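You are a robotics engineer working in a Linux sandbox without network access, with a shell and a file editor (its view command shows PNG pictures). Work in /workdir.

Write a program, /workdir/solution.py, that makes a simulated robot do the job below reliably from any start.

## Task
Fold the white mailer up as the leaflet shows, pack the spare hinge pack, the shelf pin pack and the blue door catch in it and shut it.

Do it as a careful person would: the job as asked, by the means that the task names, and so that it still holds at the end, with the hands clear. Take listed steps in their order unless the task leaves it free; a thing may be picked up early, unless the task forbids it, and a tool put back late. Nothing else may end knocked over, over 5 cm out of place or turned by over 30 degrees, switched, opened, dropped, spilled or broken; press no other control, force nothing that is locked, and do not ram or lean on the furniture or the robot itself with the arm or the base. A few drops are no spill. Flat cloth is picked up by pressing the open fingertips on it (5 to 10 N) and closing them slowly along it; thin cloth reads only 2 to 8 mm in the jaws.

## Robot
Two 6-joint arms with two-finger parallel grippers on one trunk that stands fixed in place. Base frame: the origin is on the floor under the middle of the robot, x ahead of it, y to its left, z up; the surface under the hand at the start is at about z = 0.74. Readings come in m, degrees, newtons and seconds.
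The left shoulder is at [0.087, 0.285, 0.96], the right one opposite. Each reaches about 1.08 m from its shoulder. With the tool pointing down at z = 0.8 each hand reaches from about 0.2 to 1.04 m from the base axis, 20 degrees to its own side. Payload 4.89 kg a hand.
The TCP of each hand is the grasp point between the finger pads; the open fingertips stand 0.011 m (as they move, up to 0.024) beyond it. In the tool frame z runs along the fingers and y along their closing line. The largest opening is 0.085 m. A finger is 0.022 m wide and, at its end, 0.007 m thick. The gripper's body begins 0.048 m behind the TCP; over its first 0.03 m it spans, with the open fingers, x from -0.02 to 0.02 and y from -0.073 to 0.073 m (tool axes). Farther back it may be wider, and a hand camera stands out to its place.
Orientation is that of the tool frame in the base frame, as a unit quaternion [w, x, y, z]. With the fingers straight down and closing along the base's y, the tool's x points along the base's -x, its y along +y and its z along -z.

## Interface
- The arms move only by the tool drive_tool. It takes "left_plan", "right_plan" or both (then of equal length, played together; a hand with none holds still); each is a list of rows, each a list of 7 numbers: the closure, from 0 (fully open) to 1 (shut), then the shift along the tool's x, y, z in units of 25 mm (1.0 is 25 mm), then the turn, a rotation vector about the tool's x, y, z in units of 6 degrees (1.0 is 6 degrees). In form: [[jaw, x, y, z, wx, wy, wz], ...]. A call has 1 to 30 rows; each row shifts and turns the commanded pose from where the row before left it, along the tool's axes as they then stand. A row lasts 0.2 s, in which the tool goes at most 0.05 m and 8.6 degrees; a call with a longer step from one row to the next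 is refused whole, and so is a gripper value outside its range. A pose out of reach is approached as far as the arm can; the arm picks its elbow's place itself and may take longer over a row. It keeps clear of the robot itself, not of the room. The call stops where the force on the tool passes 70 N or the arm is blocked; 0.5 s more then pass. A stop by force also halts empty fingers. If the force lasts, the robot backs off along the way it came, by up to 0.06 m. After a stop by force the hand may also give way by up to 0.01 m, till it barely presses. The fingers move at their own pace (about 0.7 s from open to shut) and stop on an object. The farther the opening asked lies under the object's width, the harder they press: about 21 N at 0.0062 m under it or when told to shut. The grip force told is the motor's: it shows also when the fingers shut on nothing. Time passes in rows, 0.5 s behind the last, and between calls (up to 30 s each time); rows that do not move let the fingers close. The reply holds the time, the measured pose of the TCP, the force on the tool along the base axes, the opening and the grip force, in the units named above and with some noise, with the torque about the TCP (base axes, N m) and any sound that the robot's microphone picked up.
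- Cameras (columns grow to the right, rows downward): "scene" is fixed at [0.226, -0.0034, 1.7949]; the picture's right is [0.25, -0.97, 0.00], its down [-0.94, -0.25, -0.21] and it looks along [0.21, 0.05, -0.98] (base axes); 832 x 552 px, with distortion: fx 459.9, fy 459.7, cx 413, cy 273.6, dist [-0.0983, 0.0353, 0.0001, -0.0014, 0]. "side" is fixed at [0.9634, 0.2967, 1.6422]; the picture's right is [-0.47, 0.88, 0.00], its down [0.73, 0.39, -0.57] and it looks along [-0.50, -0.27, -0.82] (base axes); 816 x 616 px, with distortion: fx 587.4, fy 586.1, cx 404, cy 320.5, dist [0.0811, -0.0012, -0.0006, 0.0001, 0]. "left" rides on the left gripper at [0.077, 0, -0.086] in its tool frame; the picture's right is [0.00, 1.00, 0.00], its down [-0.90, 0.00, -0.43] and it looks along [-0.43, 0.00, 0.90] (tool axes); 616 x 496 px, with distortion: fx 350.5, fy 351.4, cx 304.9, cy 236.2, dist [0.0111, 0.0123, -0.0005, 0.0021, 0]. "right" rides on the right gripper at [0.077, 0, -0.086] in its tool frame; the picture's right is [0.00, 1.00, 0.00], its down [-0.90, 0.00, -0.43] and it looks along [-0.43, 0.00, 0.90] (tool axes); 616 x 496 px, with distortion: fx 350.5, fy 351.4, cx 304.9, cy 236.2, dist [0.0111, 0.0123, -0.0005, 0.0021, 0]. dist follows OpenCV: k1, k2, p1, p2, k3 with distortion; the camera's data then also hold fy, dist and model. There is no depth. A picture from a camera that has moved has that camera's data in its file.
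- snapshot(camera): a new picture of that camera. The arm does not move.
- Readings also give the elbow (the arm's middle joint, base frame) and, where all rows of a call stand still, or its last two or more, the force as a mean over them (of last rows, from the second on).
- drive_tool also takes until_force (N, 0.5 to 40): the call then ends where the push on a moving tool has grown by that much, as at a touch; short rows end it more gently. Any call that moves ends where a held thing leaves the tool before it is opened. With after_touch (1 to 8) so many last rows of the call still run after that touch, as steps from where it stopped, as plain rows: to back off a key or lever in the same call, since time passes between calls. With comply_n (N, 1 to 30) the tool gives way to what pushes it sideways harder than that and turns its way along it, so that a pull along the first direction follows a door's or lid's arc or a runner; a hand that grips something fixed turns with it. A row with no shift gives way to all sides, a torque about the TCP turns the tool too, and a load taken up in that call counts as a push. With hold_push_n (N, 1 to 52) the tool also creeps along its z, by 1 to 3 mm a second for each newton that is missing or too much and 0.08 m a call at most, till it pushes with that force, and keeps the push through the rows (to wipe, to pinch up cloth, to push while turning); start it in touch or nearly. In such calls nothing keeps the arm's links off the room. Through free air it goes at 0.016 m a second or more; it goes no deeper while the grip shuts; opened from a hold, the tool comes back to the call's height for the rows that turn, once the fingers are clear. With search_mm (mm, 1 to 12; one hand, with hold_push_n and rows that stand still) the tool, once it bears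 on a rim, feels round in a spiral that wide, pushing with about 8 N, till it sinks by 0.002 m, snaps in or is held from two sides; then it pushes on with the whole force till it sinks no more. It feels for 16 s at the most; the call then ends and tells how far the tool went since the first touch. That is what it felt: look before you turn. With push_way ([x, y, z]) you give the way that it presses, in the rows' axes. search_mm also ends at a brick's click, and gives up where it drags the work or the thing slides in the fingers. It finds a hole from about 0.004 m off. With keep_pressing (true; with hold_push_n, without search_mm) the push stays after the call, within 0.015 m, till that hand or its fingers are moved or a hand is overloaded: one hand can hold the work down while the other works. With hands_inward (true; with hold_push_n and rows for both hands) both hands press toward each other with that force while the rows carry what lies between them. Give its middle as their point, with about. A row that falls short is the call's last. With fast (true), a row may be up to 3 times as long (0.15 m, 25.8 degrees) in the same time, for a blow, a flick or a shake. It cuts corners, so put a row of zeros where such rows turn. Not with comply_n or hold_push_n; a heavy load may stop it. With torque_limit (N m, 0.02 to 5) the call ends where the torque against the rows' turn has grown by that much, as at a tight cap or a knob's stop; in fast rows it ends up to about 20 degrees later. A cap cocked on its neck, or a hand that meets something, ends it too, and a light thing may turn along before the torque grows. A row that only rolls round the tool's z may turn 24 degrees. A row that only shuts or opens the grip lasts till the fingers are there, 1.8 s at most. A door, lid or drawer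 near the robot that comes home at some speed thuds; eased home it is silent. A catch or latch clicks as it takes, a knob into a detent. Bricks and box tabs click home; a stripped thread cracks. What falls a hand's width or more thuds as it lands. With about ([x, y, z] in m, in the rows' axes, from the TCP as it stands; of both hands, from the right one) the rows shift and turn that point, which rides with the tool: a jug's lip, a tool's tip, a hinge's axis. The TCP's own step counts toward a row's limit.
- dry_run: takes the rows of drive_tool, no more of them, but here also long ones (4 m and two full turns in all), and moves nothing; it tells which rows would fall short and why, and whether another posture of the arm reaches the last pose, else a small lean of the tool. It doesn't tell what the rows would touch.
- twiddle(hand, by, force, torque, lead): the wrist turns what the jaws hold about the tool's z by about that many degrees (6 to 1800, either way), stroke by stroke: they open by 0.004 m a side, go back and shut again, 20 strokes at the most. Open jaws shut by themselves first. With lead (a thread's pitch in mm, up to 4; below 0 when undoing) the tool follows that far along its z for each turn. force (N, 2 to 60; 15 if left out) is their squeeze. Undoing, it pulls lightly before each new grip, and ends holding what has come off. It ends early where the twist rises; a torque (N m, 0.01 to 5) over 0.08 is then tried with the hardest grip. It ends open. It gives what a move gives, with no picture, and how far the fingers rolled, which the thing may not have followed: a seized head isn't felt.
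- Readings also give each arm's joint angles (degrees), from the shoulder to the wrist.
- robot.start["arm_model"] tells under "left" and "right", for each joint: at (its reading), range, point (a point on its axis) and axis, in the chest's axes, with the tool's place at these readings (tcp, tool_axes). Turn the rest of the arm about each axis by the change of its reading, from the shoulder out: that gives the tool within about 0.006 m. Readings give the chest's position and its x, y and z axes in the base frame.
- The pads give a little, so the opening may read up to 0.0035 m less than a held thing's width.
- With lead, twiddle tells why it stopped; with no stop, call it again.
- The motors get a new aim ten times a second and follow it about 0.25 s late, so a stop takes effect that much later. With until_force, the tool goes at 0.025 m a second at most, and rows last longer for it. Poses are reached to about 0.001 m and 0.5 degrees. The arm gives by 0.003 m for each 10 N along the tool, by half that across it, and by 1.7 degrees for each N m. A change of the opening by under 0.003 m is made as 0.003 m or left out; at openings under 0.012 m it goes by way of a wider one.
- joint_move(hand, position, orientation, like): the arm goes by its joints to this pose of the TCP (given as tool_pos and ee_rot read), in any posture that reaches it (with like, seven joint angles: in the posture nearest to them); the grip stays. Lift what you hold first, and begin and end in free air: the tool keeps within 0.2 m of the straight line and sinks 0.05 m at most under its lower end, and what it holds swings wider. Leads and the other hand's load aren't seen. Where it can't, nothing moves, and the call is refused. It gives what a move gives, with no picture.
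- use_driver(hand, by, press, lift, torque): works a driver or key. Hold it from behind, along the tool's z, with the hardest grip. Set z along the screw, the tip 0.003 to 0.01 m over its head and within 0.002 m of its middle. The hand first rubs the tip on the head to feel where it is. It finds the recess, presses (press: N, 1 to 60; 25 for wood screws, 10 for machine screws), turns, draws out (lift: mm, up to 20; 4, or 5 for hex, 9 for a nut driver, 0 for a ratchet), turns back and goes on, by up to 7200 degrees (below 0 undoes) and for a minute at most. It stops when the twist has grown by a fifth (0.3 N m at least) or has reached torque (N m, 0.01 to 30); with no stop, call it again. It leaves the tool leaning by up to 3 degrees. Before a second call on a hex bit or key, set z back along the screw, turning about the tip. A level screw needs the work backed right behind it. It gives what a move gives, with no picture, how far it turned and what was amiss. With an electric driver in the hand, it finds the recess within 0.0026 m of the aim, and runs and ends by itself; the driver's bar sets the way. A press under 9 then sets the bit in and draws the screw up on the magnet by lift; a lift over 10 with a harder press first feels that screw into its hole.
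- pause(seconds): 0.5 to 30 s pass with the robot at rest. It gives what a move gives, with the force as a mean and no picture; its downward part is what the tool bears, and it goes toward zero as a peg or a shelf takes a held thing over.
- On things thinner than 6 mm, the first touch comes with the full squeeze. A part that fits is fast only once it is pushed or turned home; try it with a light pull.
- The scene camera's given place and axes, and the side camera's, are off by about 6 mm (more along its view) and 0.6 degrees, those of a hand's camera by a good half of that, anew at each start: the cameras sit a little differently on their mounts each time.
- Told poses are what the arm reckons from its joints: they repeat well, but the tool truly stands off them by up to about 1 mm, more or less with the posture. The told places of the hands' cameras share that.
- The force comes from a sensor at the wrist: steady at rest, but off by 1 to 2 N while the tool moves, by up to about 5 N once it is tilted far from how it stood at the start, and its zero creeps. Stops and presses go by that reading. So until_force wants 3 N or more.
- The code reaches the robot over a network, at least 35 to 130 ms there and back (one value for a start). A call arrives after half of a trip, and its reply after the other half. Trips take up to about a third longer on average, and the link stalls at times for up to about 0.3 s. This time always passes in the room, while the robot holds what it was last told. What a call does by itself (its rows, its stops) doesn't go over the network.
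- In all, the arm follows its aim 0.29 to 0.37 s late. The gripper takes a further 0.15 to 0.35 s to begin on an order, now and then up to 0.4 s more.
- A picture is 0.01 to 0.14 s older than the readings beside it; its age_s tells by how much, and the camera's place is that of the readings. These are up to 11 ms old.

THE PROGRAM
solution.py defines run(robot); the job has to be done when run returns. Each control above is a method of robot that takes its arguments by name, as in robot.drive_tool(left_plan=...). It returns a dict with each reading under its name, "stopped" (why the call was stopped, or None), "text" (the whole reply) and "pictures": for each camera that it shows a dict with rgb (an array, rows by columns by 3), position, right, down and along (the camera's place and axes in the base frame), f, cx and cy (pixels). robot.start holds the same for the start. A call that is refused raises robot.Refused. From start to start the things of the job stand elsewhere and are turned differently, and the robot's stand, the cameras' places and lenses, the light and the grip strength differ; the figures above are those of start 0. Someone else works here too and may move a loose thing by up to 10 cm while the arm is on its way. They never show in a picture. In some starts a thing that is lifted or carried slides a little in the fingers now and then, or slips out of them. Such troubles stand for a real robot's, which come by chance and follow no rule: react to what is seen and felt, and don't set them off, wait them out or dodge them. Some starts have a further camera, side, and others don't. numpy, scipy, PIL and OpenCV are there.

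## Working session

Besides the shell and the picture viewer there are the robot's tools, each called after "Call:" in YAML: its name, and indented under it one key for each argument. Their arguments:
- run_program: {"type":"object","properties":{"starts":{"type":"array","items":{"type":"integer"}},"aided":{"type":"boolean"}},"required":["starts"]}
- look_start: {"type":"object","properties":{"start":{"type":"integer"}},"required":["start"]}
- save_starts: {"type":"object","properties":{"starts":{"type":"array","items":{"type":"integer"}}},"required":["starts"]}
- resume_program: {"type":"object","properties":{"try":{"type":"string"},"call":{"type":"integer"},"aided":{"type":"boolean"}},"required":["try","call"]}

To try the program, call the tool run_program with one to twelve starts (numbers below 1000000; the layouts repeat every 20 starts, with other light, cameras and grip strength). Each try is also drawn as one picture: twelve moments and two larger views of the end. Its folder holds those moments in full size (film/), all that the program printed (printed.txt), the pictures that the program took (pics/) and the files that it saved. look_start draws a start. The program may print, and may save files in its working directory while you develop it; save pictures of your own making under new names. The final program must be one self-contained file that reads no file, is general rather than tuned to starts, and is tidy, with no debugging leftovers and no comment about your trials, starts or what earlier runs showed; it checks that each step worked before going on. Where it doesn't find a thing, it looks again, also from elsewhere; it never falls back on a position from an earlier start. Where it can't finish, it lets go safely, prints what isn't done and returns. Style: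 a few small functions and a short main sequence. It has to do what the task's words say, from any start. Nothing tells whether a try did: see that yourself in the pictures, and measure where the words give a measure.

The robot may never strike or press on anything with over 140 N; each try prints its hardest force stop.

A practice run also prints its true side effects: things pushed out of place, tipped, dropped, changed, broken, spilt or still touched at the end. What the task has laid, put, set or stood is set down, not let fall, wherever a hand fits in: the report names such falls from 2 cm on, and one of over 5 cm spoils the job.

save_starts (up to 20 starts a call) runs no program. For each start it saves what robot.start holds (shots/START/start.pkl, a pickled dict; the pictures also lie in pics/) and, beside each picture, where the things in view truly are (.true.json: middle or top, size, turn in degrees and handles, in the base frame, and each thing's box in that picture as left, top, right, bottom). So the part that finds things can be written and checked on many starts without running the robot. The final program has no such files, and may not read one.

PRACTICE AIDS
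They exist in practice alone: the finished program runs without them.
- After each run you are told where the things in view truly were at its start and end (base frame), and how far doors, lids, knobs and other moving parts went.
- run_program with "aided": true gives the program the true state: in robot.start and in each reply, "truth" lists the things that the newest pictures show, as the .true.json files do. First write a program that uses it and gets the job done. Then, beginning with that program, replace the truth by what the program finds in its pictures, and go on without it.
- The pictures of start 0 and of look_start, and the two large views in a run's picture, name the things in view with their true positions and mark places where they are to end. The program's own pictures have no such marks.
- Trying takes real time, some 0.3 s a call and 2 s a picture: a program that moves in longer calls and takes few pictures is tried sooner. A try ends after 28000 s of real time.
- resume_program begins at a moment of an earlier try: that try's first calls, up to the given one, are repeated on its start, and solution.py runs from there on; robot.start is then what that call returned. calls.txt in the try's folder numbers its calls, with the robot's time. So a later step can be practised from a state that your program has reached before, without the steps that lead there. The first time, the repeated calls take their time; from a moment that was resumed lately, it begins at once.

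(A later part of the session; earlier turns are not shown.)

Call:
run_program:
  starts: [0,9,2,16,123,246]
  aided: true

```text
start 0: the program ran to its end; ended at 560 s after 290 calls; force stops 0; side effects: none; picture: runs/034_start0/film.png
truly, at the start (base frame, m): white mailer middle [0.435, 0.068, 0.741], turned -96.0 degrees; spare hinge pack middle [0.367, 0.415, 0.75], turned -146.0 degrees; white mailer inside top [0.439, 0.068, 0.743], turned -96.0 degrees; shelf pin pack middle [0.624, -0.235, 0.749], turned 66.0 degrees; blue door catch middle [0.368, -0.217, 0.748], turned 28.0 degrees; white mailer right lid wing middle [0.619, -0.071, 0.741], turned to 0.0 degrees (shut 90.0, open 0.0); white mailer right back ear middle [0.519, -0.075, 0.741], turned to 0.0 degrees (shut 90.0, open 0.0); white mailer left lid wing middle [0.642, 0.169, 0.741], turned to 0.0 degrees (shut 90.0, open 0.0); white mailer left back ear middle [0.545, 0.193, 0.741], turned to 0.0 degrees (shut 90.0, open 0.0); white mailer left inner wall middle [0.456, 0.276, 0.741], turned to 0.0 degrees (shut 90.0, open 0.0); top tray middle [0.55, 0.64, 0.755], turned -90.0 degrees; white mailer right inner wall middle [0.415, -0.14, 0.741], turned to 0.0 degrees (shut 90.0, open 0.0); white mailer right wall top middle [0.418, -0.106, 0.741], turned to 0.0 degrees (shut 90.0, open 0.0); white mailer left wall top middle [0.452, 0.242, 0.741], turned to 0.0 degrees (shut 90.0, open 0.0); mailer leaflet middle [0.88, 0.112, 0.873], turned -89.0 degrees; white mailer right outer wall middle [0.422, -0.071, 0.741], turned to 0.0 degrees (shut 90.0, open 0.0)
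truly, at the end (base frame, m): white mailer middle [0.522, 0.044, 0.741], turned -90.0 degrees; spare hinge pack middle [0.524, 0.078, 0.753], turned -180.0 degrees; white mailer inside top [0.526, 0.044, 0.743], turned -90.0 degrees; shelf pin pack middle [0.538, 0.007, 0.752], turned 0.0 degrees; blue door catch middle [0.49, 0.01, 0.751], turned 90.0 degrees; white mailer left lid wing middle [0.519, 0.139, 0.825], turned to 94.0 degrees (shut 90.0, open 0.0); white mailer right lid wing middle [0.52, -0.051, 0.825], turned to 93.7 degrees (shut 90.0, open 0.0); white mailer right wall top middle [0.522, -0.061, 0.805], turned to 87.2 degrees (shut 90.0, open 0.0); white mailer left wall top middle [0.521, 0.149, 0.805], turned to 89.7 degrees (shut 90.0, open 0.0); white mailer tuck flap middle [0.455, 0.044, 0.873], turned to 52.4 degrees (shut 90.0, open 0.0); white mailer lid middle [0.535, 0.044, 0.843], turned to 52.6 degrees (shut 90.0, open 0.0); white mailer left outer wall middle [0.521, 0.153, 0.773], turned to 89.6 degrees (shut 90.0, open 0.0); white mailer right outer wall middle [0.522, -0.065, 0.773], turned to 89.6 degrees (shut 90.0, open 0.0); white mailer right inner wall middle [0.522, -0.057, 0.774], turned to 92.1 degrees (shut 90.0, open 0.0); white mailer left inner wall middle [0.521, 0.145, 0.774], turned to 89.7 degrees (shut 90.0, open 0.0); white mailer left back ear middle [0.557, 0.149, 0.771], turned to 89.6 degrees (shut 90.0, open 0.0)
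truly, parts that move: white mailer right lid wing turns from 90 (shut) to 0 (open) degrees: 0 at the start, 0 to 166.8 on the way, 93.7 at the end; white mailer right back ear turns from 90 (shut) to 0 (open) degrees: 0 at the start, -50.4 to 162.4 on the way, 89.6 at the end; white mailer left lid wing turns from 90 (shut) to 0 (open) degrees: 0 at the start, 0 to 167.2 on the way, 94 at the end; white mailer left back ear turns from 90 (shut) to 0 (open) degrees: 0 at the start, -50.4 to 162.8 on the way, 89.6 at the end; white mailer left inner wall turns from 90 (shut) to 0 (open) degrees: 0 at the start, 0 to 133.3 on the way, 89.7 at the end; white mailer right inner wall turns from 90 (shut) to 0 (open) degrees: 0 at the start, 0 to 132.5 on the way, 92.1 at the end; white mailer right wall top turns from 90 (shut) to 0 (open) degrees: 0 at the start, -2.3 to 87.4 on the way, 87.2 at the end; white mailer left wall top turns from 90 (shut) to 0 (open) degrees: 0 at the start, -2.3 to 89.7 on the way, 89.7 at the end

start 9: the program crashed; ended at 24 s after 15 calls; force stops 0; side effects: none; picture: runs/034_start9/film.png
truly, at the start (base frame, m): white mailer middle [0.623, 0.207, 0.741], turned 104.0 degrees; spare hinge pack middle [0.54, 0.516, 0.75], turned 14.0 degrees; white mailer inside top [0.619, 0.206, 0.743], turned 104.0 degrees; shelf pin pack middle [0.521, -0.08, 0.749], turned 129.0 degrees; blue door catch middle [0.661, -0.134, 0.748], turned -151.0 degrees; white mailer right inner wall middle [0.574, 0.41, 0.741], turned to 0.0 degrees (shut 90.0, open 0.0); white mailer right wall top middle [0.582, 0.377, 0.741], turned to 0.0 degrees (shut 90.0, open 0.0); white mailer right outer wall middle [0.59, 0.343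, 0.741], turned to 0.0 degrees (shut 90.0, open 0.0); white mailer left back ear middle [0.561, 0.053, 0.741], turned to 0.0 degrees (shut 90.0, open 0.0); white mailer left inner wall middle [0.672, 0.004, 0.741], turned to 0.0 degrees (shut 90.0, open 0.0); white mailer right front ear middle [0.685, 0.361, 0.741], turned to -0.0 degrees (shut 90.0, open 0.0); white mailer right back ear middle [0.497, 0.315, 0.741], turned to 0.0 degrees (shut 90.0, open 0.0); white mailer left lid wing middle [0.461, 0.043, 0.741], turned to 0.0 degrees (shut 90.0, open 0.0); white mailer left wall top middle [0.664, 0.037, 0.741], turned to 0.0 degrees (shut 90.0, open 0.0); white mailer left outer wall middle [0.656, 0.071, 0.741], turned to 0.0 degrees (shut 90.0, open 0.0); white mailer right lid wing middle [0.404, 0.278, 0.741], turned to 0.0 degrees (shut 90.0, open 0.0)
truly, at the end (base frame, m): white mailer middle [0.623, 0.207, 0.741], turned 104.0 degrees; spare hinge pack middle [0.54, 0.516, 0.75], turned 14.0 degrees; white mailer inside top [0.619, 0.206, 0.743], turned 104.0 degrees; shelf pin pack middle [0.434, -0.087, 0.749], turned 125.0 degrees; blue door catch middle [0.661, -0.134, 0.748], turned -151.0 degrees; white mailer left lid wing middle [0.461, 0.043, 0.741], turned to 0.0 degrees (shut 90.0, open 0.0); white mailer left back ear middle [0.561, 0.053, 0.741], turned to 0.0 degrees (shut 90.0, open 0.0); white mailer left inner wall middle [0.672, 0.004, 0.741], turned to 0.0 degrees (shut 90.0, open 0.0); white mailer left wall top middle [0.664, 0.037, 0.741], turned to 0.0 degrees (shut 90.0, open 0.0); white mailer left outer wall middle [0.656, 0.071, 0.741], turned to 0.0 degrees (shut 90.0, open 0.0); white mailer lid middle [0.434, 0.161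, 0.741], turned to 0.0 degrees (shut 90.0, open 0.0); white mailer back wall middle [0.528, 0.184, 0.741], turned to -0.0 degrees (shut 90.0, open 0.0); white mailer tuck flap middle [0.344, 0.139, 0.741], turned to -0.0 degrees (shut 90.0, open 0.0); white mailer right front ear middle [0.685, 0.361, 0.741], turned to -0.0 degrees (shut 90.0, open 0.0); white mailer right inner wall middle [0.574, 0.41, 0.741], turned to 0.0 degrees (shut 90.0, open 0.0); white mailer right wall top middle [0.582, 0.377, 0.741], turned to 0.0 degrees (shut 90.0, open 0.0)
truly, parts that move: white mailer right inner wall turns from 90 (shut) to 0 (open) degrees: 0 at the start, 0 to 0 on the way, 0 at the end; white mailer right wall top turns from 90 (shut) to 0 (open) degrees: 0 at the start, 0 to 0 on the way, 0 at the end; white mailer right outer wall turns from 90 (shut) to 0 (open) degrees: 0 at the start, 0 to 0 on the way, 0 at the end; white mailer left back ear turns from 90 (shut) to 0 (open) degrees: 0 at the start, 0 to 0 on the way, 0 at the end; white mailer left inner wall turns from 90 (shut) to 0 (open) degrees: 0 at the start, 0 to 0 on the way, 0 at the end; white mailer right front ear turns from 90 (shut) to 0 (open) degrees: -0 at the start, -0 to -0 on the way, -0 at the end; white mailer right back ear turns from 90 (shut) to 0 (open) degrees: 0 at the start, 0 to 0 on the way, 0 at the end; white mailer left lid wing turns from 90 (shut) to 0 (open) degrees: 0 at the start, 0 to 0 on the way, 0 at the end
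Traceback (most recent call last):
  File "solution.py", line 1185, in run
    try: (DEV.get('run') or _run)(_Proxy(robot))
         ~~~~~~~~~~~~~~~~~~~~~~~~^^^^^^^^^^^^^^^
  File "solution.py", line 1074, in run
    clear_bench(job)
    ~~~~~~~~~~~^^^^^
  File "solution.py", line 1025, in clear_bench
    set_aside(job, pick_up(job, name), zone)
                   ~~~~~~~^^^^^^^^^^^
  File "solution.py", line 918, in pick_up
    raise Hitch(f'the {name} is not squarely in the fingers')
<run_path>.Hitch: the shelf pin pack is not squarely in the fingers

start 2: the program ran to its end; ended at 742 s after 409 calls; force stops 0; side effects: none; picture: runs/034_start2/film.png
truly, at the start (base frame, m): white mailer middle [0.585, -0.133, 0.741], turned -62.0 degrees; spare hinge pack middle [0.579, 0.252, 0.75], turned -123.0 degrees; white mailer inside top [0.588, -0.131, 0.743], turned -62.0 degrees; shelf pin pack middle [0.644, -0.48, 0.749], turned 124.0 degrees; blue door catch middle [0.813, -0.276, 0.748], turned -173.0 degrees; white mailer left inner wall middle [0.485, 0.051, 0.741], turned to 0.0 degrees (shut 90.0, open 0.0); white mailer left back ear middle [0.606, 0.032, 0.741], turned to 0.0 degrees (shut 90.0, open 0.0); white mailer left wall top middle [0.502, 0.021, 0.741], turned to 0.0 degrees (shut 90.0, open 0.0); white mailer left outer wall middle [0.518, -0.01, 0.741], turned to 0.0 degrees (shut 90.0, open 0.0); white mailer left lid wing middle [0.7, 0.066, 0.741], turned to 0.0 degrees (shut 90.0, open 0.0); white mailer left front ear middle [0.435, -0.06, 0.741], turned to -0.0 degrees (shut 90.0, open 0.0); white mailer right front ear middle [0.563, -0.297, 0.741], turned to -0.0 degrees (shut 90.0, open 0.0); white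 mailer right inner wall middle [0.684, -0.317, 0.741], turned to 0.0 degrees (shut 90.0, open 0.0); white mailer back wall middle [0.671, -0.086, 0.741], turned to -0.0 degrees (shut 90.0, open 0.0); white mailer right wall top middle [0.668, -0.287, 0.741], turned to 0.0 degrees (shut 90.0, open 0.0); white mailer lid middle [0.756, -0.04, 0.741], turned to -0.0 degrees (shut 90.0, open 0.0)
truly, at the end (base frame, m): white mailer middle [0.577, 0.02, 0.741], turned -89.0 degrees; spare hinge pack middle [0.574, 0.356, 0.75], turned 180.0 degrees; white mailer inside top [0.581, 0.02, 0.743], turned -89.0 degrees; shelf pin pack middle [0.596, -0.019, 0.752], turned -179.0 degrees; blue door catch middle [0.547, -0.014, 0.751], turned -89.0 degrees; white mailer left lid wing middle [0.573, 0.115, 0.825], turned to 94.2 degrees (shut 90.0, open 0.0); white mailer right lid wing middle [0.577, -0.075, 0.825], turned to 95.1 degrees (shut 90.0, open 0.0); white mailer left wall top middle [0.576, 0.125, 0.805], turned to 89.3 degrees (shut 90.0, open 0.0); white mailer right wall top middle [0.579, -0.085, 0.804], turned to 91.0 degrees (shut 90.0, open 0.0); white mailer tuck flap middle [0.511, 0.019, 0.873], turned to 51.6 degrees (shut 90.0, open 0.0); white mailer lid middle [0.59, 0.02, 0.843], turned to 52.6 degrees (shut 90.0, open 0.0); white mailer left outer wall middle [0.576, 0.128, 0.773], turned to 89.6 degrees (shut 90.0, open 0.0); white mailer right outer wall middle [0.579, -0.089, 0.773], turned to 89.6 degrees (shut 90.0, open 0.0); white mailer left inner wall middle [0.576, 0.121, 0.774], turned to 90.1 degrees (shut 90.0, open 0.0); white mailer left back ear middle [0.612, 0.125, 0.771], turned to 89.9 degrees (shut 90.0, open 0.0); white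 mailer right inner wall middle [0.579, -0.082, 0.773], turned to 88.3 degrees (shut 90.0, open 0.0)
truly, parts that move: white mailer left inner wall turns from 90 (shut) to 0 (open) degrees: 0 at the start, 0 to 132.5 on the way, 90.1 at the end; white mailer left back ear turns from 90 (shut) to 0 (open) degrees: 0 at the start, -54.7 to 164.6 on the way, 89.9 at the end; white mailer left wall top turns from 90 (shut) to 0 (open) degrees: 0 at the start, -2.3 to 89.4 on the way, 89.3 at the end; white mailer left outer wall turns from 90 (shut) to 0 (open) degrees: 0 at the start, 0 to 90.5 on the way, 89.6 at the end; white mailer left lid wing turns from 90 (shut) to 0 (open) degrees: 0 at the start, 0 to 167.5 on the way, 94.2 at the end; white mailer left front ear turns from 90 (shut) to 0 (open) degrees: -0 at the start, -69.5 to 169.4 on the way, 89.9 at the end; white mailer right front ear turns from 90 (shut) to 0 (open) degrees: -0 at the start, -69.5 to 166.7 on the way, 89.6 at the end; white mailer right inner wall turns from 90 (shut) to 0 (open) degrees: 0 at the start, 0 to 131.6 on the way, 88.3 at the end
the fingers landed on something beside the spare hinge pack
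the fingers landed on something beside the spare hinge pack
the fingers landed on something beside the spare hinge pack

start 16: the program ran to its end; ended at 775 s after 442 calls; force stops 0; side effects: none; picture: runs/034_start16/film.png
truly, at the start (base frame, m): white mailer middle [0.369, 0.085, 0.741], turned -66.0 degrees; spare hinge pack middle [0.328, 0.4, 0.75], turned -53.0 degrees; white mailer inside top [0.373, 0.087, 0.743], turned -66.0 degrees; shelf pin pack middle [0.497, -0.331, 0.749], turned -106.0 degrees; blue door catch middle [0.303, -0.221, 0.748], turned 48.0 degrees; white mailer left lid wing middle [0.5, 0.274, 0.741], turned to 0.0 degrees (shut 90.0, open 0.0); white mailer tuck flap middle [0.632, 0.201, 0.741], turned to -0.0 degrees (shut 90.0, open 0.0); white mailer lid middle [0.547, 0.163, 0.741], turned to -0.0 degrees (shut 90.0, open 0.0); white mailer right inner wall middle [0.453, -0.106, 0.741], turned to 0.0 degrees (shut 90.0, open 0.0); white mailer left back ear middle [0.403, 0.248, 0.741], turned to 0.0 degrees (shut 90.0, open 0.0); white mailer right wall top middle [0.439, -0.075, 0.741], turned to 0.0 degrees (shut 90.0, open 0.0); white mailer back wall middle [0.459, 0.125, 0.741], turned to -0.0 degrees (shut 90.0, open 0.0); white mailer right back ear middle [0.512, 0.001, 0.741], turned to 0.0 degrees (shut 90.0, open 0.0); mailer leaflet middle [0.829, 0.046, 0.873], turned -90.0 degrees; white mailer right outer wall middle [0.425, -0.043, 0.741], turned to 0.0 degrees (shut 90.0, open 0.0); white mailer right lid wing middle [0.597, 0.054, 0.741], turned to 0.0 degrees (shut 90.0, open 0.0)
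truly, at the end (base frame, m): white mailer middle [0.513, 0.015, 0.741], turned -93.0 degrees; spare hinge pack middle [0.519, 0.049, 0.753], turned -3.0 degrees; white mailer inside top [0.517, 0.015, 0.743], turned -93.0 degrees; shelf pin pack middle [0.532, -0.023, 0.752], turned 178.0 degrees; blue door catch middle [0.482, -0.018, 0.751], turned 87.0 degrees; white mailer left lid wing middle [0.515, 0.111, 0.825], turned to 93.9 degrees (shut 90.0, open 0.0); white mailer right lid wing middle [0.506, -0.08, 0.825], turned to 94.6 degrees (shut 90.0, open 0.0); white mailer left wall top middle [0.518, 0.12, 0.805], turned to 80.0 degrees (shut 90.0, open 0.0); white mailer right wall top middle [0.508, -0.09, 0.804], turned to 93.5 degrees (shut 90.0, open 0.0); white mailer tuck flap middle [0.447, 0.018, 0.872], turned to 56.1 degrees (shut 90.0, open 0.0); white mailer lid middle [0.526, 0.015, 0.843], turned to 52.5 degrees (shut 90.0, open 0.0); white mailer left outer wall middle [0.518, 0.124, 0.773], turned to 89.7 degrees (shut 90.0, open 0.0); white mailer right outer wall middle [0.508, -0.093, 0.773], turned to 89.6 degrees (shut 90.0, open 0.0); white mailer left inner wall middle [0.518, 0.116, 0.775], turned to 99.3 degrees (shut 90.0, open 0.0); white mailer right back ear middle [0.544, -0.091, 0.771], turned to 89.6 degrees (shut 90.0, open 0.0); white mailer right inner wall middle [0.508, -0.086, 0.773], turned to 85.9 degrees (shut 90.0, open 0.0)
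truly, parts that move: white mailer left lid wing turns from 90 (shut) to 0 (open) degrees: 0 at the start, 0 to 166.5 on the way, 93.9 at the end; white mailer tuck flap turns from 90 (shut) to 0 (open) degrees: -0 at the start, -0 to 116.4 on the way, 56.1 at the end; white mailer lid turns from 90 (shut) to 0 (open) degrees: -0 at the start, -3.1 to 85.7 on the way, 52.5 at the end; white mailer right inner wall turns from 90 (shut) to 0 (open) degrees: 0 at the start, 0 to 132.7 on the way, 85.9 at the end; white mailer left back ear turns from 90 (shut) to 0 (open) degrees: 0 at the start, -55.7 to 165.1 on the way, 89.6 at the end; white mailer right wall top turns from 90 (shut) to 0 (open) degrees: 0 at the start, -2.3 to 93.7 on the way, 93.5 at the end; white mailer back wall turns from 90 (shut) to 0 (open) degrees: -0 at the start, -0 to 156.4 on the way, 91.2 at the end; white mailer right back ear turns from 90 (shut) to 0 (open) degrees: 0 at the start, -55.7 to 161.9 on the way, 89.6 at the end
the spare hinge pack has to be taken anew

start 123: the program ran to its end; ended at 186 s after 99 calls; force stops 2, the hardest at 70 N; side effects: none; picture: runs/034_start123/film.png
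truly, at the start (base frame, m): white mailer middle [0.528, -0.085, 0.741], turned 4.0 degrees; spare hinge pack middle [0.586, 0.32, 0.75], turned -145.0 degrees; white mailer inside top [0.528, -0.081, 0.743], turned 4.0 degrees; shelf pin pack middle [0.525, -0.32, 0.749], turned -154.0 degrees; blue door catch middle [0.514, -0.453, 0.748], turned -35.0 degrees; white mailer lid middle [0.514, 0.109, 0.741], turned to 0.0 degrees (shut 90.0, open 0.0); white mailer tuck flap middle [0.508, 0.202, 0.741], turned to -0.0 degrees (shut 90.0, open 0.0); white mailer right lid wing middle [0.635, 0.119, 0.741], turned to 0.0 degrees (shut 90.0, open 0.0); white mailer back wall middle [0.521, 0.013, 0.741], turned to -0.0 degrees (shut 90.0, open 0.0); white mailer left lid wing middle [0.394, 0.102, 0.741], turned to 0.0 degrees (shut 90.0, open 0.0); white mailer right back ear middle [0.656, 0.021, 0.741], turned to 0.0 degrees (shut 90.0, open 0.0); white mailer left back ear middle [0.387, 0.002, 0.741], turned to 0.0 degrees (shut 90.0, open 0.0); white mailer right outer wall middle [0.668, -0.075, 0.741], turned to 0.0 degrees (shut 90.0, open 0.0); white mailer right wall top middle [0.702, -0.073, 0.741], turned to 0.0 degrees (shut 90.0, open 0.0); white mailer front wall middle [0.535, -0.182, 0.741], turned to 0.0 degrees (shut 90.0, open 0.0); white mailer left outer wall middle [0.388, -0.095, 0.741], turned to -0.0 degrees (shut 90.0, open 0.0)
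truly, at the end (base frame, m): white mailer middle [0.456, 0.012, 0.742], turned -18.0 degrees; spare hinge pack middle [0.6, 0.34, 0.75], turned -180.0 degrees; white mailer inside top [0.457, 0.016, 0.743], turned -18.0 degrees; shelf pin pack middle [0.525, -0.32, 0.749], turned -154.0 degrees; blue door catch middle [0.514, -0.453, 0.748], turned -35.0 degrees; white mailer lid middle [0.515, 0.197, 0.742], turned to 0.0 degrees (shut 90.0, open 0.0); white mailer left lid wing middle [0.4, 0.235, 0.742], turned to 0.1 degrees (shut 90.0, open 0.0); white mailer back wall middle [0.485, 0.105, 0.742], turned to -0.0 degrees (shut 90.0, open 0.0); white mailer right front ear middle [0.555, -0.121, 0.742], turned to 0.0 degrees (shut 90.0, open 0.0); white mailer tuck flap middle [0.543, 0.285, 0.742], turned to 0.0 degrees (shut 90.0, open 0.0); white mailer front wall middle [0.426, -0.081, 0.742], turned to 0.0 degrees (shut 90.0, open 0.0); white mailer left back ear middle [0.356, 0.145, 0.742], turned to 0.0 degrees (shut 90.0, open 0.0); white mailer right lid wing middle [0.63, 0.162, 0.742], turned to 0.2 degrees (shut 90.0, open 0.0); white mailer right outer wall middle [0.589, -0.031, 0.742], turned to 0.0 degrees (shut 90.0, open 0.0); white mailer right back ear middle [0.613, 0.063, 0.742], turned to 0.1 degrees (shut 90.0, open 0.0); white mailer right wall top middle [0.622, -0.041, 0.742], turned to 0.0 degrees (shut 90.0, open 0.0)
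truly, parts that move: white mailer lid turns from 90 (shut) to 0 (open) degrees: 0 at the start, 0 to 0 on the way, 0 at the end; white mailer tuck flap turns from 90 (shut) to 0 (open) degrees: -0 at the start, -0 to -0 on the way, 0 at the end; white mailer right lid wing turns from 90 (shut) to 0 (open) degrees: 0 at the start, 0 to 0.2 on the way, 0.2 at the end; white mailer back wall turns from 90 (shut) to 0 (open) degrees: -0 at the start, -0 to -0 on the way, -0 at the end; white mailer left lid wing turns from 90 (shut) to 0 (open) degrees: 0 at the start, 0 to 0.1 on the way, 0.1 at the end; white mailer right back ear turns from 90 (shut) to 0 (open) degrees: 0 at the start, 0 to 0.1 on the way, 0.1 at the end; white mailer left back ear turns from 90 (shut) to 0 (open) degrees: 0 at the start, 0 to 0 on the way, 0 at the end; white mailer right outer wall turns from 90 (shut) to 0 (open) degrees: 0 at the start, 0 to 0 on the way, 0 at the end
stopped in row 29 (left hand): the force on the tool passed its limit at 70 N (the readings are from after the stop); the commanded pose is now the measured one
stopped in row 29 (left hand): the force on the tool passed its limit at 70 N (the readings are from after the stop); the commanded pose is now the measured one

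start 246: the program ran to its end; ended at 260 s after 145 calls; force stops 0; side effects: none; picture: runs/034_start246/film.png
truly, at the start (base frame, m): white mailer middle [0.339, -0.033, 0.741], turned -95.0 degrees; spare hinge pack middle [0.467, 0.347, 0.75], turned -148.0 degrees; white mailer inside top [0.343, -0.033, 0.743], turned -95.0 degrees; shelf pin pack middle [0.494, -0.353, 0.749], turned 9.0 degrees; blue door catch middle [0.521, -0.262, 0.748], turned -160.0 degrees; white mailer left lid wing middle [0.545, 0.069, 0.741], turned to 0.0 degrees (shut 90.0, open 0.0); white mailer left back ear middle [0.448, 0.092, 0.741], turned to 0.0 degrees (shut 90.0, open 0.0); white mailer lid middle [0.532, -0.051, 0.741], turned to -0.0 degrees (shut 90.0, open 0.0); white mailer right back ear middle [0.422, -0.176, 0.741], turned to 0.0 degrees (shut 90.0, open 0.0); white mailer right lid wing middle [0.523, -0.172, 0.741], turned to 0.0 degrees (shut 90.0, open 0.0); white mailer left wall top middle [0.355, 0.141, 0.741], turned to 0.0 degrees (shut 90.0, open 0.0); white mailer right inner wall middle [0.319, -0.241, 0.741], turned to 0.0 degrees (shut 90.0, open 0.0); white mailer left inner wall middle [0.358, 0.175, 0.741], turned to 0.0 degrees (shut 90.0, open 0.0); white mailer left outer wall middle [0.352, 0.106, 0.741], turned to 0.0 degrees (shut 90.0, open 0.0); white mailer back wall middle [0.437, -0.042, 0.741], turned to -0.0 degrees (shut 90.0, open 0.0); white mailer tuck flap middle [0.625, -0.06, 0.741], turned to -0.0 degrees (shut 90.0, open 0.0)
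truly, at the end (base frame, m): white mailer middle [0.523, 0.006, 0.741], turned -92.0 degrees; spare hinge pack middle [0.467, 0.347, 0.75], turned -148.0 degrees; white mailer inside top [0.527, 0.006, 0.743], turned -92.0 degrees; shelf pin pack middle [0.494, -0.353, 0.749], turned 9.0 degrees; blue door catch middle [0.595, -0.275, 0.748], turned -90.0 degrees; white mailer right lid wing middle [0.608, -0.118, 0.869], turned to 0.2 degrees (shut 90.0, open 0.0); white mailer left lid wing middle [0.618, 0.123, 0.869], turned to 0.1 degrees (shut 90.0, open 0.0); white mailer tuck flap middle [0.606, 0.003, 0.952], turned to 50.5 degrees (shut 90.0, open 0.0); white mailer lid middle [0.613, 0.002, 0.867], turned to 0.2 degrees (shut 90.0, open 0.0); white mailer right back ear middle [0.599, -0.13, 0.769], turned to -19.1 degrees (shut 90.0, open 0.0); white mailer left back ear middle [0.61, 0.136, 0.769], turned to -19.1 degrees (shut 90.0, open 0.0); white mailer left inner wall middle [0.531, 0.215, 0.742], turned to -0.0 degrees (shut 90.0, open 0.0); white mailer left wall top middle [0.53, 0.181, 0.742], turned to -0.0 degrees (shut 90.0, open 0.0); white mailer right wall top middle [0.516, -0.169, 0.742], turned to -0.2 degrees (shut 90.0, open 0.0); white mailer right inner wall middle [0.514, -0.203, 0.742], turned to 0.3 degrees (shut 90.0, open 0.0); white mailer left outer wall middle [0.528, 0.146, 0.742], turned to 0.1 degrees (shut 90.0, open 0.0)
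truly, parts that move: white mailer left lid wing turns from 90 (shut) to 0 (open) degrees: 0 at the start, 0 to 0.1 on the way, 0.1 at the end; white mailer left back ear turns from 90 (shut) to 0 (open) degrees: 0 at the start, -45.4 to 0.1 on the way, -19.1 at the end; white mailer lid turns from 90 (shut) to 0 (open) degrees: -0 at the start, -0 to 7.7 on the way, 0.2 at the end; white mailer right back ear turns from 90 (shut) to 0 (open) degrees: 0 at the start, -45.4 to 0.1 on the way, -19.1 at the end; white mailer right lid wing turns from 90 (shut) to 0 (open) degrees: 0 at the start, 0 to 0.2 on the way, 0.2 at the end; white mailer left wall top turns from 90 (shut) to 0 (open) degrees: 0 at the start, 0 to 0 on the way, -0 at the end; white mailer right inner wall turns from 90 (shut) to 0 (open) degrees: 0 at the start, 0 to 0.6 on the way, 0.3 at the end; white mailer left inner wall turns from 90 (shut) to 0 (open) degrees: 0 at the start, 0 to 0 on the way, -0 at the end
```

```bash
cd /workdir && grep -h "^Mon\|^END" runs/034_start{0,2}/log.txt; grep -v "fit confirm\|^\[[0-9]*\] [0-9]*s [a-z_<]* *[lr]\? *r\?$" runs/034_start0/log.txt | sed 's/<[a-z_]*//' | cut -c1-130 | awk 'NR<=95'
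```

```text
Mon Dec 28 12:47:03 2026
END Mon Dec 28 13:23:26 2026
Mon Dec 28 12:47:01 2026
END Mon Dec 28 13:32:31 2026
Mon Dec 28 12:47:03 2026
[1] 4s stand_back l r M(3,-5,1,t0)
    fit find_blank q=0.96 d=7.6
== find_blank @8 frame 435 69 -95.7 err -0.8 -0.1 -0.12 
[10] 16s pick_up r M(0,-1,-0,t0)
[12] 18s pick_up r w76
[13] 19s pick_up r w76
[14] 23s pick_up r w50
[16] 25s set_aside r w50
[17] 27s set_down r w50
[18] 28s set_down r w57
[19] 29s set_down r w57
[20] 33s stand_back l r w83
[21] 38s slide_mailer r w83
[23] 40s slide_mailer rF1,-2,12
[24] 41s slide_mailer rF-3,2,12 M(18,-7,3,t0)
[25] 42s slide_mailer r w83
[26] 47s stand_back l r w83 M(-10,1,-3,t0)
    fit survey q=0.97 d=16.7
== survey @29 frame 426 51 -93.5 err -0.7 -0.1 -0.11 
[30] 52s slide_mailer r w83 M(-0,-0,0,t0)
[32] 54s slide_mailer rF2,-3,13
[33] 55s slide_mailer rF-4,1,9 M(4,0,0,t0)
[34] 56s slide_mailer r w83
[35] 61s stand_back l r w83 M(-5,-0,-3,t0)
    fit survey q=0.96 d=10.2
== survey @38 frame 425 45 -92.8 err -0.7 -0.2 -0.08 
[39] 64s hold r M(-0,-0,-0,t0)
[41] 66s hold rF2,-1,5
[42] 67s press rF4,-5,30
[44] 74s pry lF1,27,0
[45] 76s pry lF-2,9,9 tuck=64
[46] 78s sweep l tuck=29
[47] 80s sweep lF-1,4,0 tuck=121
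[49] 85s crease_tuck l tuck=67
    fit survey q=0.96 d=1.2
== survey @54 frame 424 45 -92.4 err -0.5 -0.3 -0.03 
[57] 96s hold rF1,-1,12
[58] 96s press rF1,-6,37
[60] 103s pinch l w3 tuck=90
[61] 106s carry_lid l w3 B=95 lid=8 tuck=18
[63] 113s carry_lid l B=44 lid=1 tuck=46
[65] 118s raise_back_wall lF-0,4,1 B=133
[66] 120s raise_back_wall lF-3,7,40 B=144 Lbe=-11 Rbe=-11
[67] 124s wait B=155 Lbe=-50 Rbe=-50
[68] 127s raise_back_wall l B=87 tuck=50 Lbe=-22 Rbe=-22
    fit survey q=0.82 d=0.3
== survey @73 frame 425 44 -92.4 err -0.6 -0.2 -0.11 Lbe:-31/-22 Rbe:-31/-22
[76] 140s slide_mailer rF1,-4,16
[77] 142s slide_mailer rF1,-6,13 B=82 M(-4,88,3,t0)
[78] 143s slide_mailer r  STOP stopped in row 2 (right hand): the held thing left the tool; the commanded
[80] 149s stand_back l r M(-3,-7,1,t0)
    fit survey q=0.62 d=8.9
== survey @83 frame 513 44 -89.4 err -0.8 -0.0 -0.17 
[84] 154s hold r M(0,-0,0,t0)
[86] 155s hold rF1,-2,4
[87] 156s press rF3,-6,31
[89] 163s pry lF-1,-22,8 M(1,6,-1,t0)
[90] 166s pry lF-4,-11,12 F=63
[91] 167s sweep l F=28
[92] 170s sweep lF0,-3,4 F=127
[93] 171s raise_front_wall lF-3,-3,32 F=149 Lfe=-32 Rfe=-32
[94] 176s wait F=158 Lfe=-70 Rfe=-70
[95] 178s raise_front_wall l F=90 Lfe=-37 Rfe=-37
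    fit survey q=0.90 d=7.5
== survey @100 frame 519 44 -90.1 err -0.8 0.2 -0.16 
[101] 189s hold r M(0,-0,-0,t0)
[103] 190s hold rF2,-1,8
[104] 191s press rF5,-5,25
[106] 199s overfold l B=78 Lbe=163
[108] 203s overfold l Lbe=94
[110] 210s overfold l F=82 Lfe=170
[112] 214s overfold l Lfe=99
[113] 215s fold_ears l Lfe=96
    fit survey q=0.54 d=1.4
== survey @118 frame 520 44 -90.1 err -0.8 -0.2 -0.07 F:90/82
[121] 227s hold lF-0,-1,7
[122] 228s press lF-2,-5,24
[124] 236s overfold r Rbe=162
[126] 240s overfold r Rbe=94
[128] 247s overfold r Rfe=169
[130] 251s overfold r Rfe=98
[131] 252s fold_ears r Rfe=95
    fit survey q=0.67 d=1.0
== survey @136 frame 520 44 -90.1 err -1.1 0.1 -0.12 
[139] 264s hold lF-1,-2,11
[140] 265s press lF-3,-7,36
[141] 272s square_walls r F=91
[142] 278s square_walls r B=88
[144] 281s pry rF23,-2,3
[145] 284s pry rF7,-2,11 Rwt=7 Riw=58
[146] 285s sweep r Rwt=-0 Riw=26
[147] 288s sweep r Row=4 Rwt=11 Riw=132
[149] 296s raise_side_wall r w60 Row=1 Rwt=1 Riw=74
[150] 298s pinch r w3 Riw=86
```

```bash
cd /workdir && cat > lv <<'EOF'
#!/bin/bash
# lv RUN [from_call] [to_call]: compact dev log
grep -v "fit confirm\|^\[[0-9]*\] [0-9]*s [a-z_<]* *[lr]\? *r\?\( w8[0-9]\)\?$" /workdir/runs/$1/log.txt | sed 's/<[a-z_]*//; s/ the force on the tool / /; s/stopped in //' | awk -v a=${2:-0} -v b=${3:-99999} '{ if (match($0,/^\[[0-9]+\]/)) n=substr($0,2,RLENGTH-2)+0; if (n>=a && n<=b) print }' | cut -c1-${W:-135}
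EOF
chmod +x lv; ./lv 034_start0 151 185;  echo ...; ./lv 034_start0 222
```

```text
[151] 301s raise_side_wall r w3 Row=85 Rwt=-2 Riw=23
[152] 303s raise_side_wall r w50 Row=41 Riw=59
[154] 307s roll_side_wall rF3,-1,-1 Row=90
[155] 310s roll_side_wall r w46 Rwt=8 Riw=120
[156] 314s roll_side_wall rF-4,-1,0 w11 Rfe=90 Rbe=90 Rwt=52 Riw=125
[157] 317s roll_side_wall rF-4,-2,18 w9 Rwt=65 Riw=115
[158] 319s roll_side_wall rF-0,-2,33 w10 Rwt=83 Riw=98  ['heard: click, click']
[159] 321s roll_side_wall r w28 Rwt=87 Riw=92
[160] 324s roll_side_wall r w31
    fit survey q=0.85 d=1.7
== survey @165 frame 521 44 -90.1 err -0.3 0.2 -0.25 
[168] 336s hold rF2,-2,9
[169] 337s press rF6,-7,34
[171] 341s pry lF-25,-1,3
[172] 344s pry lF-8,-3,12 Lwt=6 Liw=59
[173] 346s sweep l Lwt=0 Liw=26
[174] 349s sweep l Low=4 Lwt=11 Liw=133
[176] 356s raise_side_wall l w60 Low=1 Lwt=1 Liw=75
[177] 358s pinch l w3 Liw=87
[178] 362s raise_side_wall lF-3,-4,-0 w3 Low=86 Lwt=-2 Liw=21
[179] 364s raise_side_wall l w50 Low=42 Liw=58
[181] 368s roll_side_wall lF-2,2,-3 Low=90
[182] 373s roll_side_wall lF0,-3,2 w46 Lwt=8 Liw=121
[183] 376s roll_side_wall lF3,1,1 w11 Lfe=90 Lbe=90 Lwt=52 Liw=125
[184] 379s roll_side_wall lF2,-4,21 w9 Lwt=71 Liw=109
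[185] 380s roll_side_wall lF0,-4,37 w10 Lwt=85 Liw=95  ['heard: click, click']
...
[225] 450s pick_up l w76
[226] 451s pick_up l w76
[227] 454s pick_up l w49
[228] 458s pack l w49
[229] 460s pack l w49
[230] 463s set_down l w49  STOP row 4 (left hand): changed by as much as w
[231] 464s set_down l w58
[232] 465s set_down l w58
[233] 466s pack l w58
[234] 472s stand_back l w83 r
    fit survey q=0.79 d=0.6
== survey @237 frame 522 45 -90.0 err -0.6 0.1 0.01 
[238] 476s stand_back l w83 r
[245] 482s pick_up r w68
[246] 484s pick_up r w68
[247] 486s pick_up r w41
[248] 492s pack r w41
[249] 494s pack r w41
[250] 496s set_down r w41
[251] 498s set_down r w49
[252] 499s set_down r w49
[253] 500s pack r w49
[254] 504s stand_back l w83 r
    fit survey q=0.77 d=0.7
== survey @257 frame 522 45 -90.0 err -0.7 0.1 0.01 
[261] 510s pick_up r w76
[262] 512s pick_up r w76
[263] 515s pick_up r w50
[264] 519s pack r w50
[265] 521s pack r w50
[266] 523s set_down r w50  STOP row 4 (right hand): changed by as much as
[267] 525s set_down r w57
[268] 526s set_down r w57
[269] 527s pack r w57
[270] 531s stand_back l w83 r
    fit survey q=0.78 d=0.6
== survey @273 frame 522 45 -90.0 err -0.5 0.2 -0.01 
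[276] 535s hold lF-0,-0,7
[277] 536s press lF-0,-6,31
[278] 539s shut_lid r w70
[279] 542s shut_lid rF-1,0,5 w39 lid=2 tuck=108
[280] 544s shut_lid rF0,-4,5 w62 lid=64
[281] 546s shut_lid r w80 B=91 tuck=59
[284] 550s shut_lid rF0,2,7 w81 lid=86 tuck=53
[286] 556s shut_lid r w79 lid=81
[287] 560s stand_back l r lid=53
    fit survey q=0.67 d=0.5
== survey @290 frame 522 44 -90.0 err 0.1 -0.3 -0.19 lid:90/53 tuck:90/52
END Mon Dec 28 13:23:26 2026
```

```bash
cd /workdir && echo 9; ./lv 034_start9; echo 123; ./lv 034_start123 14 62; echo 246; ./lv 034_start246 19
```

```text
9
Mon Dec 28 12:47:02 2026
[1] 4s stand_back l r M(-20,14,1,t0)
    fit find_blank q=0.95 d=6.8
== find_blank @8 frame 623 208 -256.6 err 0.8 -0.6 -0.21 
[10] 16s pick_up r M(0,-0,0,t0)
[12] 18s pick_up r w68
[13] 20s pick_up rF-0,-0,5 w69
[14] 22s pick_up r w35
Traceback (most recent call last):
  File "solution.py", line 1185, in run
    try: (DEV.get('run') or _run)(_Proxy(robot))
         ~~~~~~~~~~~~~~~~~~~~~~~~^^^^^^^^^^^^^^^
  File "solution.py", line 1074, in run
    clear_bench(job)
    ~~~~~~~~~~~^^^^^
  File "solution.py", line 1025, in clear_bench
    set_aside(job, pick_up(job, name), zone)
                   ~~~~~~~^^^^^^^^^^^
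  File "solution.py", line 918, in pick_up
    raise Hitch(f'the {name} is not squarely in the fingers')
>.Hitch: the shelf pin pack is not squarely in the fingers

123
[14] 22s pick_up lF-2,1,4 w49
[16] 24s set_aside l w49
[17] 26s set_down l w49  STOP row 3 (left hand): changed by as much as w
[18] 28s set_down l w58
[19] 29s set_down l w58
[23] 41s slide_mailer lF-3,3,11
[24] 45s slide_mailer lF1,-4,10 M(-41,47,-12,t0)
[26] 50s stand_back l r M(60,34,82,t0)
    fit survey q=0.06 d=9.3
== survey @29 frame 443 18 -89.1 err -48.7 52.4 -81.26 
[30] 57s slide_mailer l M(0,0,-0,t0)
[32] 58s slide_mailer lF-3,2,11
[33] 62s slide_mailer lF-0,-3,9 M(-20,21,-5,t0)
[35] 68s stand_back l r M(36,17,77,t0)
    fit survey q=0.08 d=17.4
== survey @38 frame 445 11 -86.0 err -27.8 21.4 -73.33 
[39] 74s slide_mailer l M(-0,-0,-0,t0)
[41] 76s slide_mailer lF-3,2,14
[42] 79s slide_mailer lF-0,-4,10 M(-12,12,-2,t0)
[44] 85s stand_back l r M(21,8,74,t0)
    fit survey q=0.09 d=17.6
== survey @47 frame 437 28 -88.6 err -27.9 21.7 -73.09 
[48] 89s hold r M(0,-0,-0,t0)
[50] 91s hold rF-1,-1,7
[51] 92s press rF-8,-7,35
[52] 99s pry lF-1,-1,5 w10  STOP row 29 (left hand): passed its limit at 70
PRINT row 29 (left hand): passed its limit at 70 N (the readings are from after the stop); the commanded pose is now the measured one
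[54] 107s stand_back l w82 r w81
    fit survey q=0.81 d=1.3
== survey @58 frame 457 -1 -15.3 err -1.1 -0.7 0.22 tuck:65/0
[61] 117s slide_mailer lF-3,1,15
[62] 120s slide_mailer lF-0,-5,11 M(-4,5,-0,t0)
246
[19] 29s set_down r w57
[23] 38s slide_mailer lF-2,-3,14
[24] 40s slide_mailer lF3,-3,9 M(-34,31,2,t0)
[25] 41s slide_mailer l  STOP row 2 (left hand): the held thing left the tool; the commanded p
[27] 47s stand_back l r w83 M(12,-3,-3,t0)
    fit survey q=0.94 d=18.3
== survey @30 frame 373 -2 -93.5 err -0.1 -0.4 -0.06 
[31] 52s slide_mailer l M(0,-0,0,t0)
[33] 54s slide_mailer lF0,-1,16
[34] 55s slide_mailer lF5,-2,12 M(-7,1,0,t0)
[35] 56s slide_mailer l  STOP row 2 (left hand): the held thing left the tool; the commanded p
[37] 62s stand_back l r w83 M(4,-1,-3,t0)
    fit survey q=0.95 d=9.2
== survey @40 frame 375 6 -92.8 err 0.2 -0.6 -0.08 
[41] 65s hold r M(-0,-0,-0,t0)
[43] 66s hold rF1,-0,5
[44] 67s press rF2,-4,30
[46] 74s pry lF3,20,-0
    fit survey q=0.84 d=0.6
== survey @56 frame 375 6 -92.8 err 0.2 -0.6 0.02 tuck:65/0
[59] 95s hold rF1,-0,5
[60] 96s press rF2,-4,31
[62] 102s pry lF1,25,0 tuck=3
[63] 104s pry lF-0,6,2 tuck=66 M(1,-0,1,t0)
[64] 106s sweep l tuck=30
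[65] 108s sweep lF1,5,0 tuck=120
[67] 112s crease_tuck l tuck=66
    fit survey q=0.95 d=2.2
== survey @72 frame 374 5 -92.5 err 0.1 -0.5 -0.01 
[75] 122s hold rF5,-1,14
[76] 124s press rF3,-5,38
[78] 130s pinch l w3 tuck=90
[79] 133s carry_lid l w3 B=94 lid=8 tuck=19
[81] 139s carry_lid l B=44 lid=1 tuck=47
[83] 144s raise_back_wall lF0,4,0 B=131 tuck=50
[84] 146s raise_back_wall lF-1,7,38 B=143 Lbe=-10 Rbe=-10
[85] 150s wait B=153 Lbe=-45 Rbe=-45
[86] 152s raise_back_wall l B=86 Lbe=-19 Rbe=-19
    fit survey q=0.68 d=0.9
== survey @91 frame 375 5 -92.5 err 0.3 0.7 -0.14 Lbe:-31/-19 Rbe:-31/-19
[94] 164s slide_mailer lF-2,-3,16
[95] 167s slide_mailer lF1,-4,8 B=80 M(-6,127,0,t0)
[96] 168s slide_mailer l  STOP row 2 (left hand): the held thing left the tool; the commanded p
[98] 174s stand_back l r M(4,-12,-2,t0)
    fit survey q=0.61 d=16.9
== survey @101 frame 501 6 -92.2 err -0.2 -0.4 -0.05 B:86/80
[102] 179s slide_mailer l M(0,0,0,t0)
[104] 180s slide_mailer lF-2,-3,16
[105] 181s slide_mailer lF0,-7,16 M(-1,9,2,t0)
[106] 182s slide_mailer l  STOP row 2 (left hand): the held thing left the tool; the commanded p
[108] 188s stand_back l r M(2,-2,0,t0)
    fit survey q=0.87 d=4.2
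== survey @111 frame 512 8 -90.5 err -0.1 -0.0 -0.05 
[112] 193s hold r M(-0,0,0,t0)
[114] 194s hold rF2,-1,5
[115] 196s press rF2,-5,32
[117] 202s pry lF-0,-21,7 M(1,5,-1,t0)
    fit survey q=0.64 d=7.8
== survey @128 frame 518 7 -91.5 err 0.1 0.1 -0.02 F:90/0 Lfe:-35/0 Rfe:-35/0
[129] 229s hold r M(-0,0,0,t0)
[131] 230s hold rF1,-0,4
[132] 231s press rF3,-5,29
[134] 238s pry lF-1,-21,5 M(1,4,-1,t0)
[135] 240s pry l F=3
    fit survey q=0.65 d=6.8
== survey @145 frame 523 6 -92.3 err 0.1 -0.1 -0.00 F:90/3 Lfe:-35/0 Rfe:-35/0
END Mon Dec 28 13:04:02 2026
```

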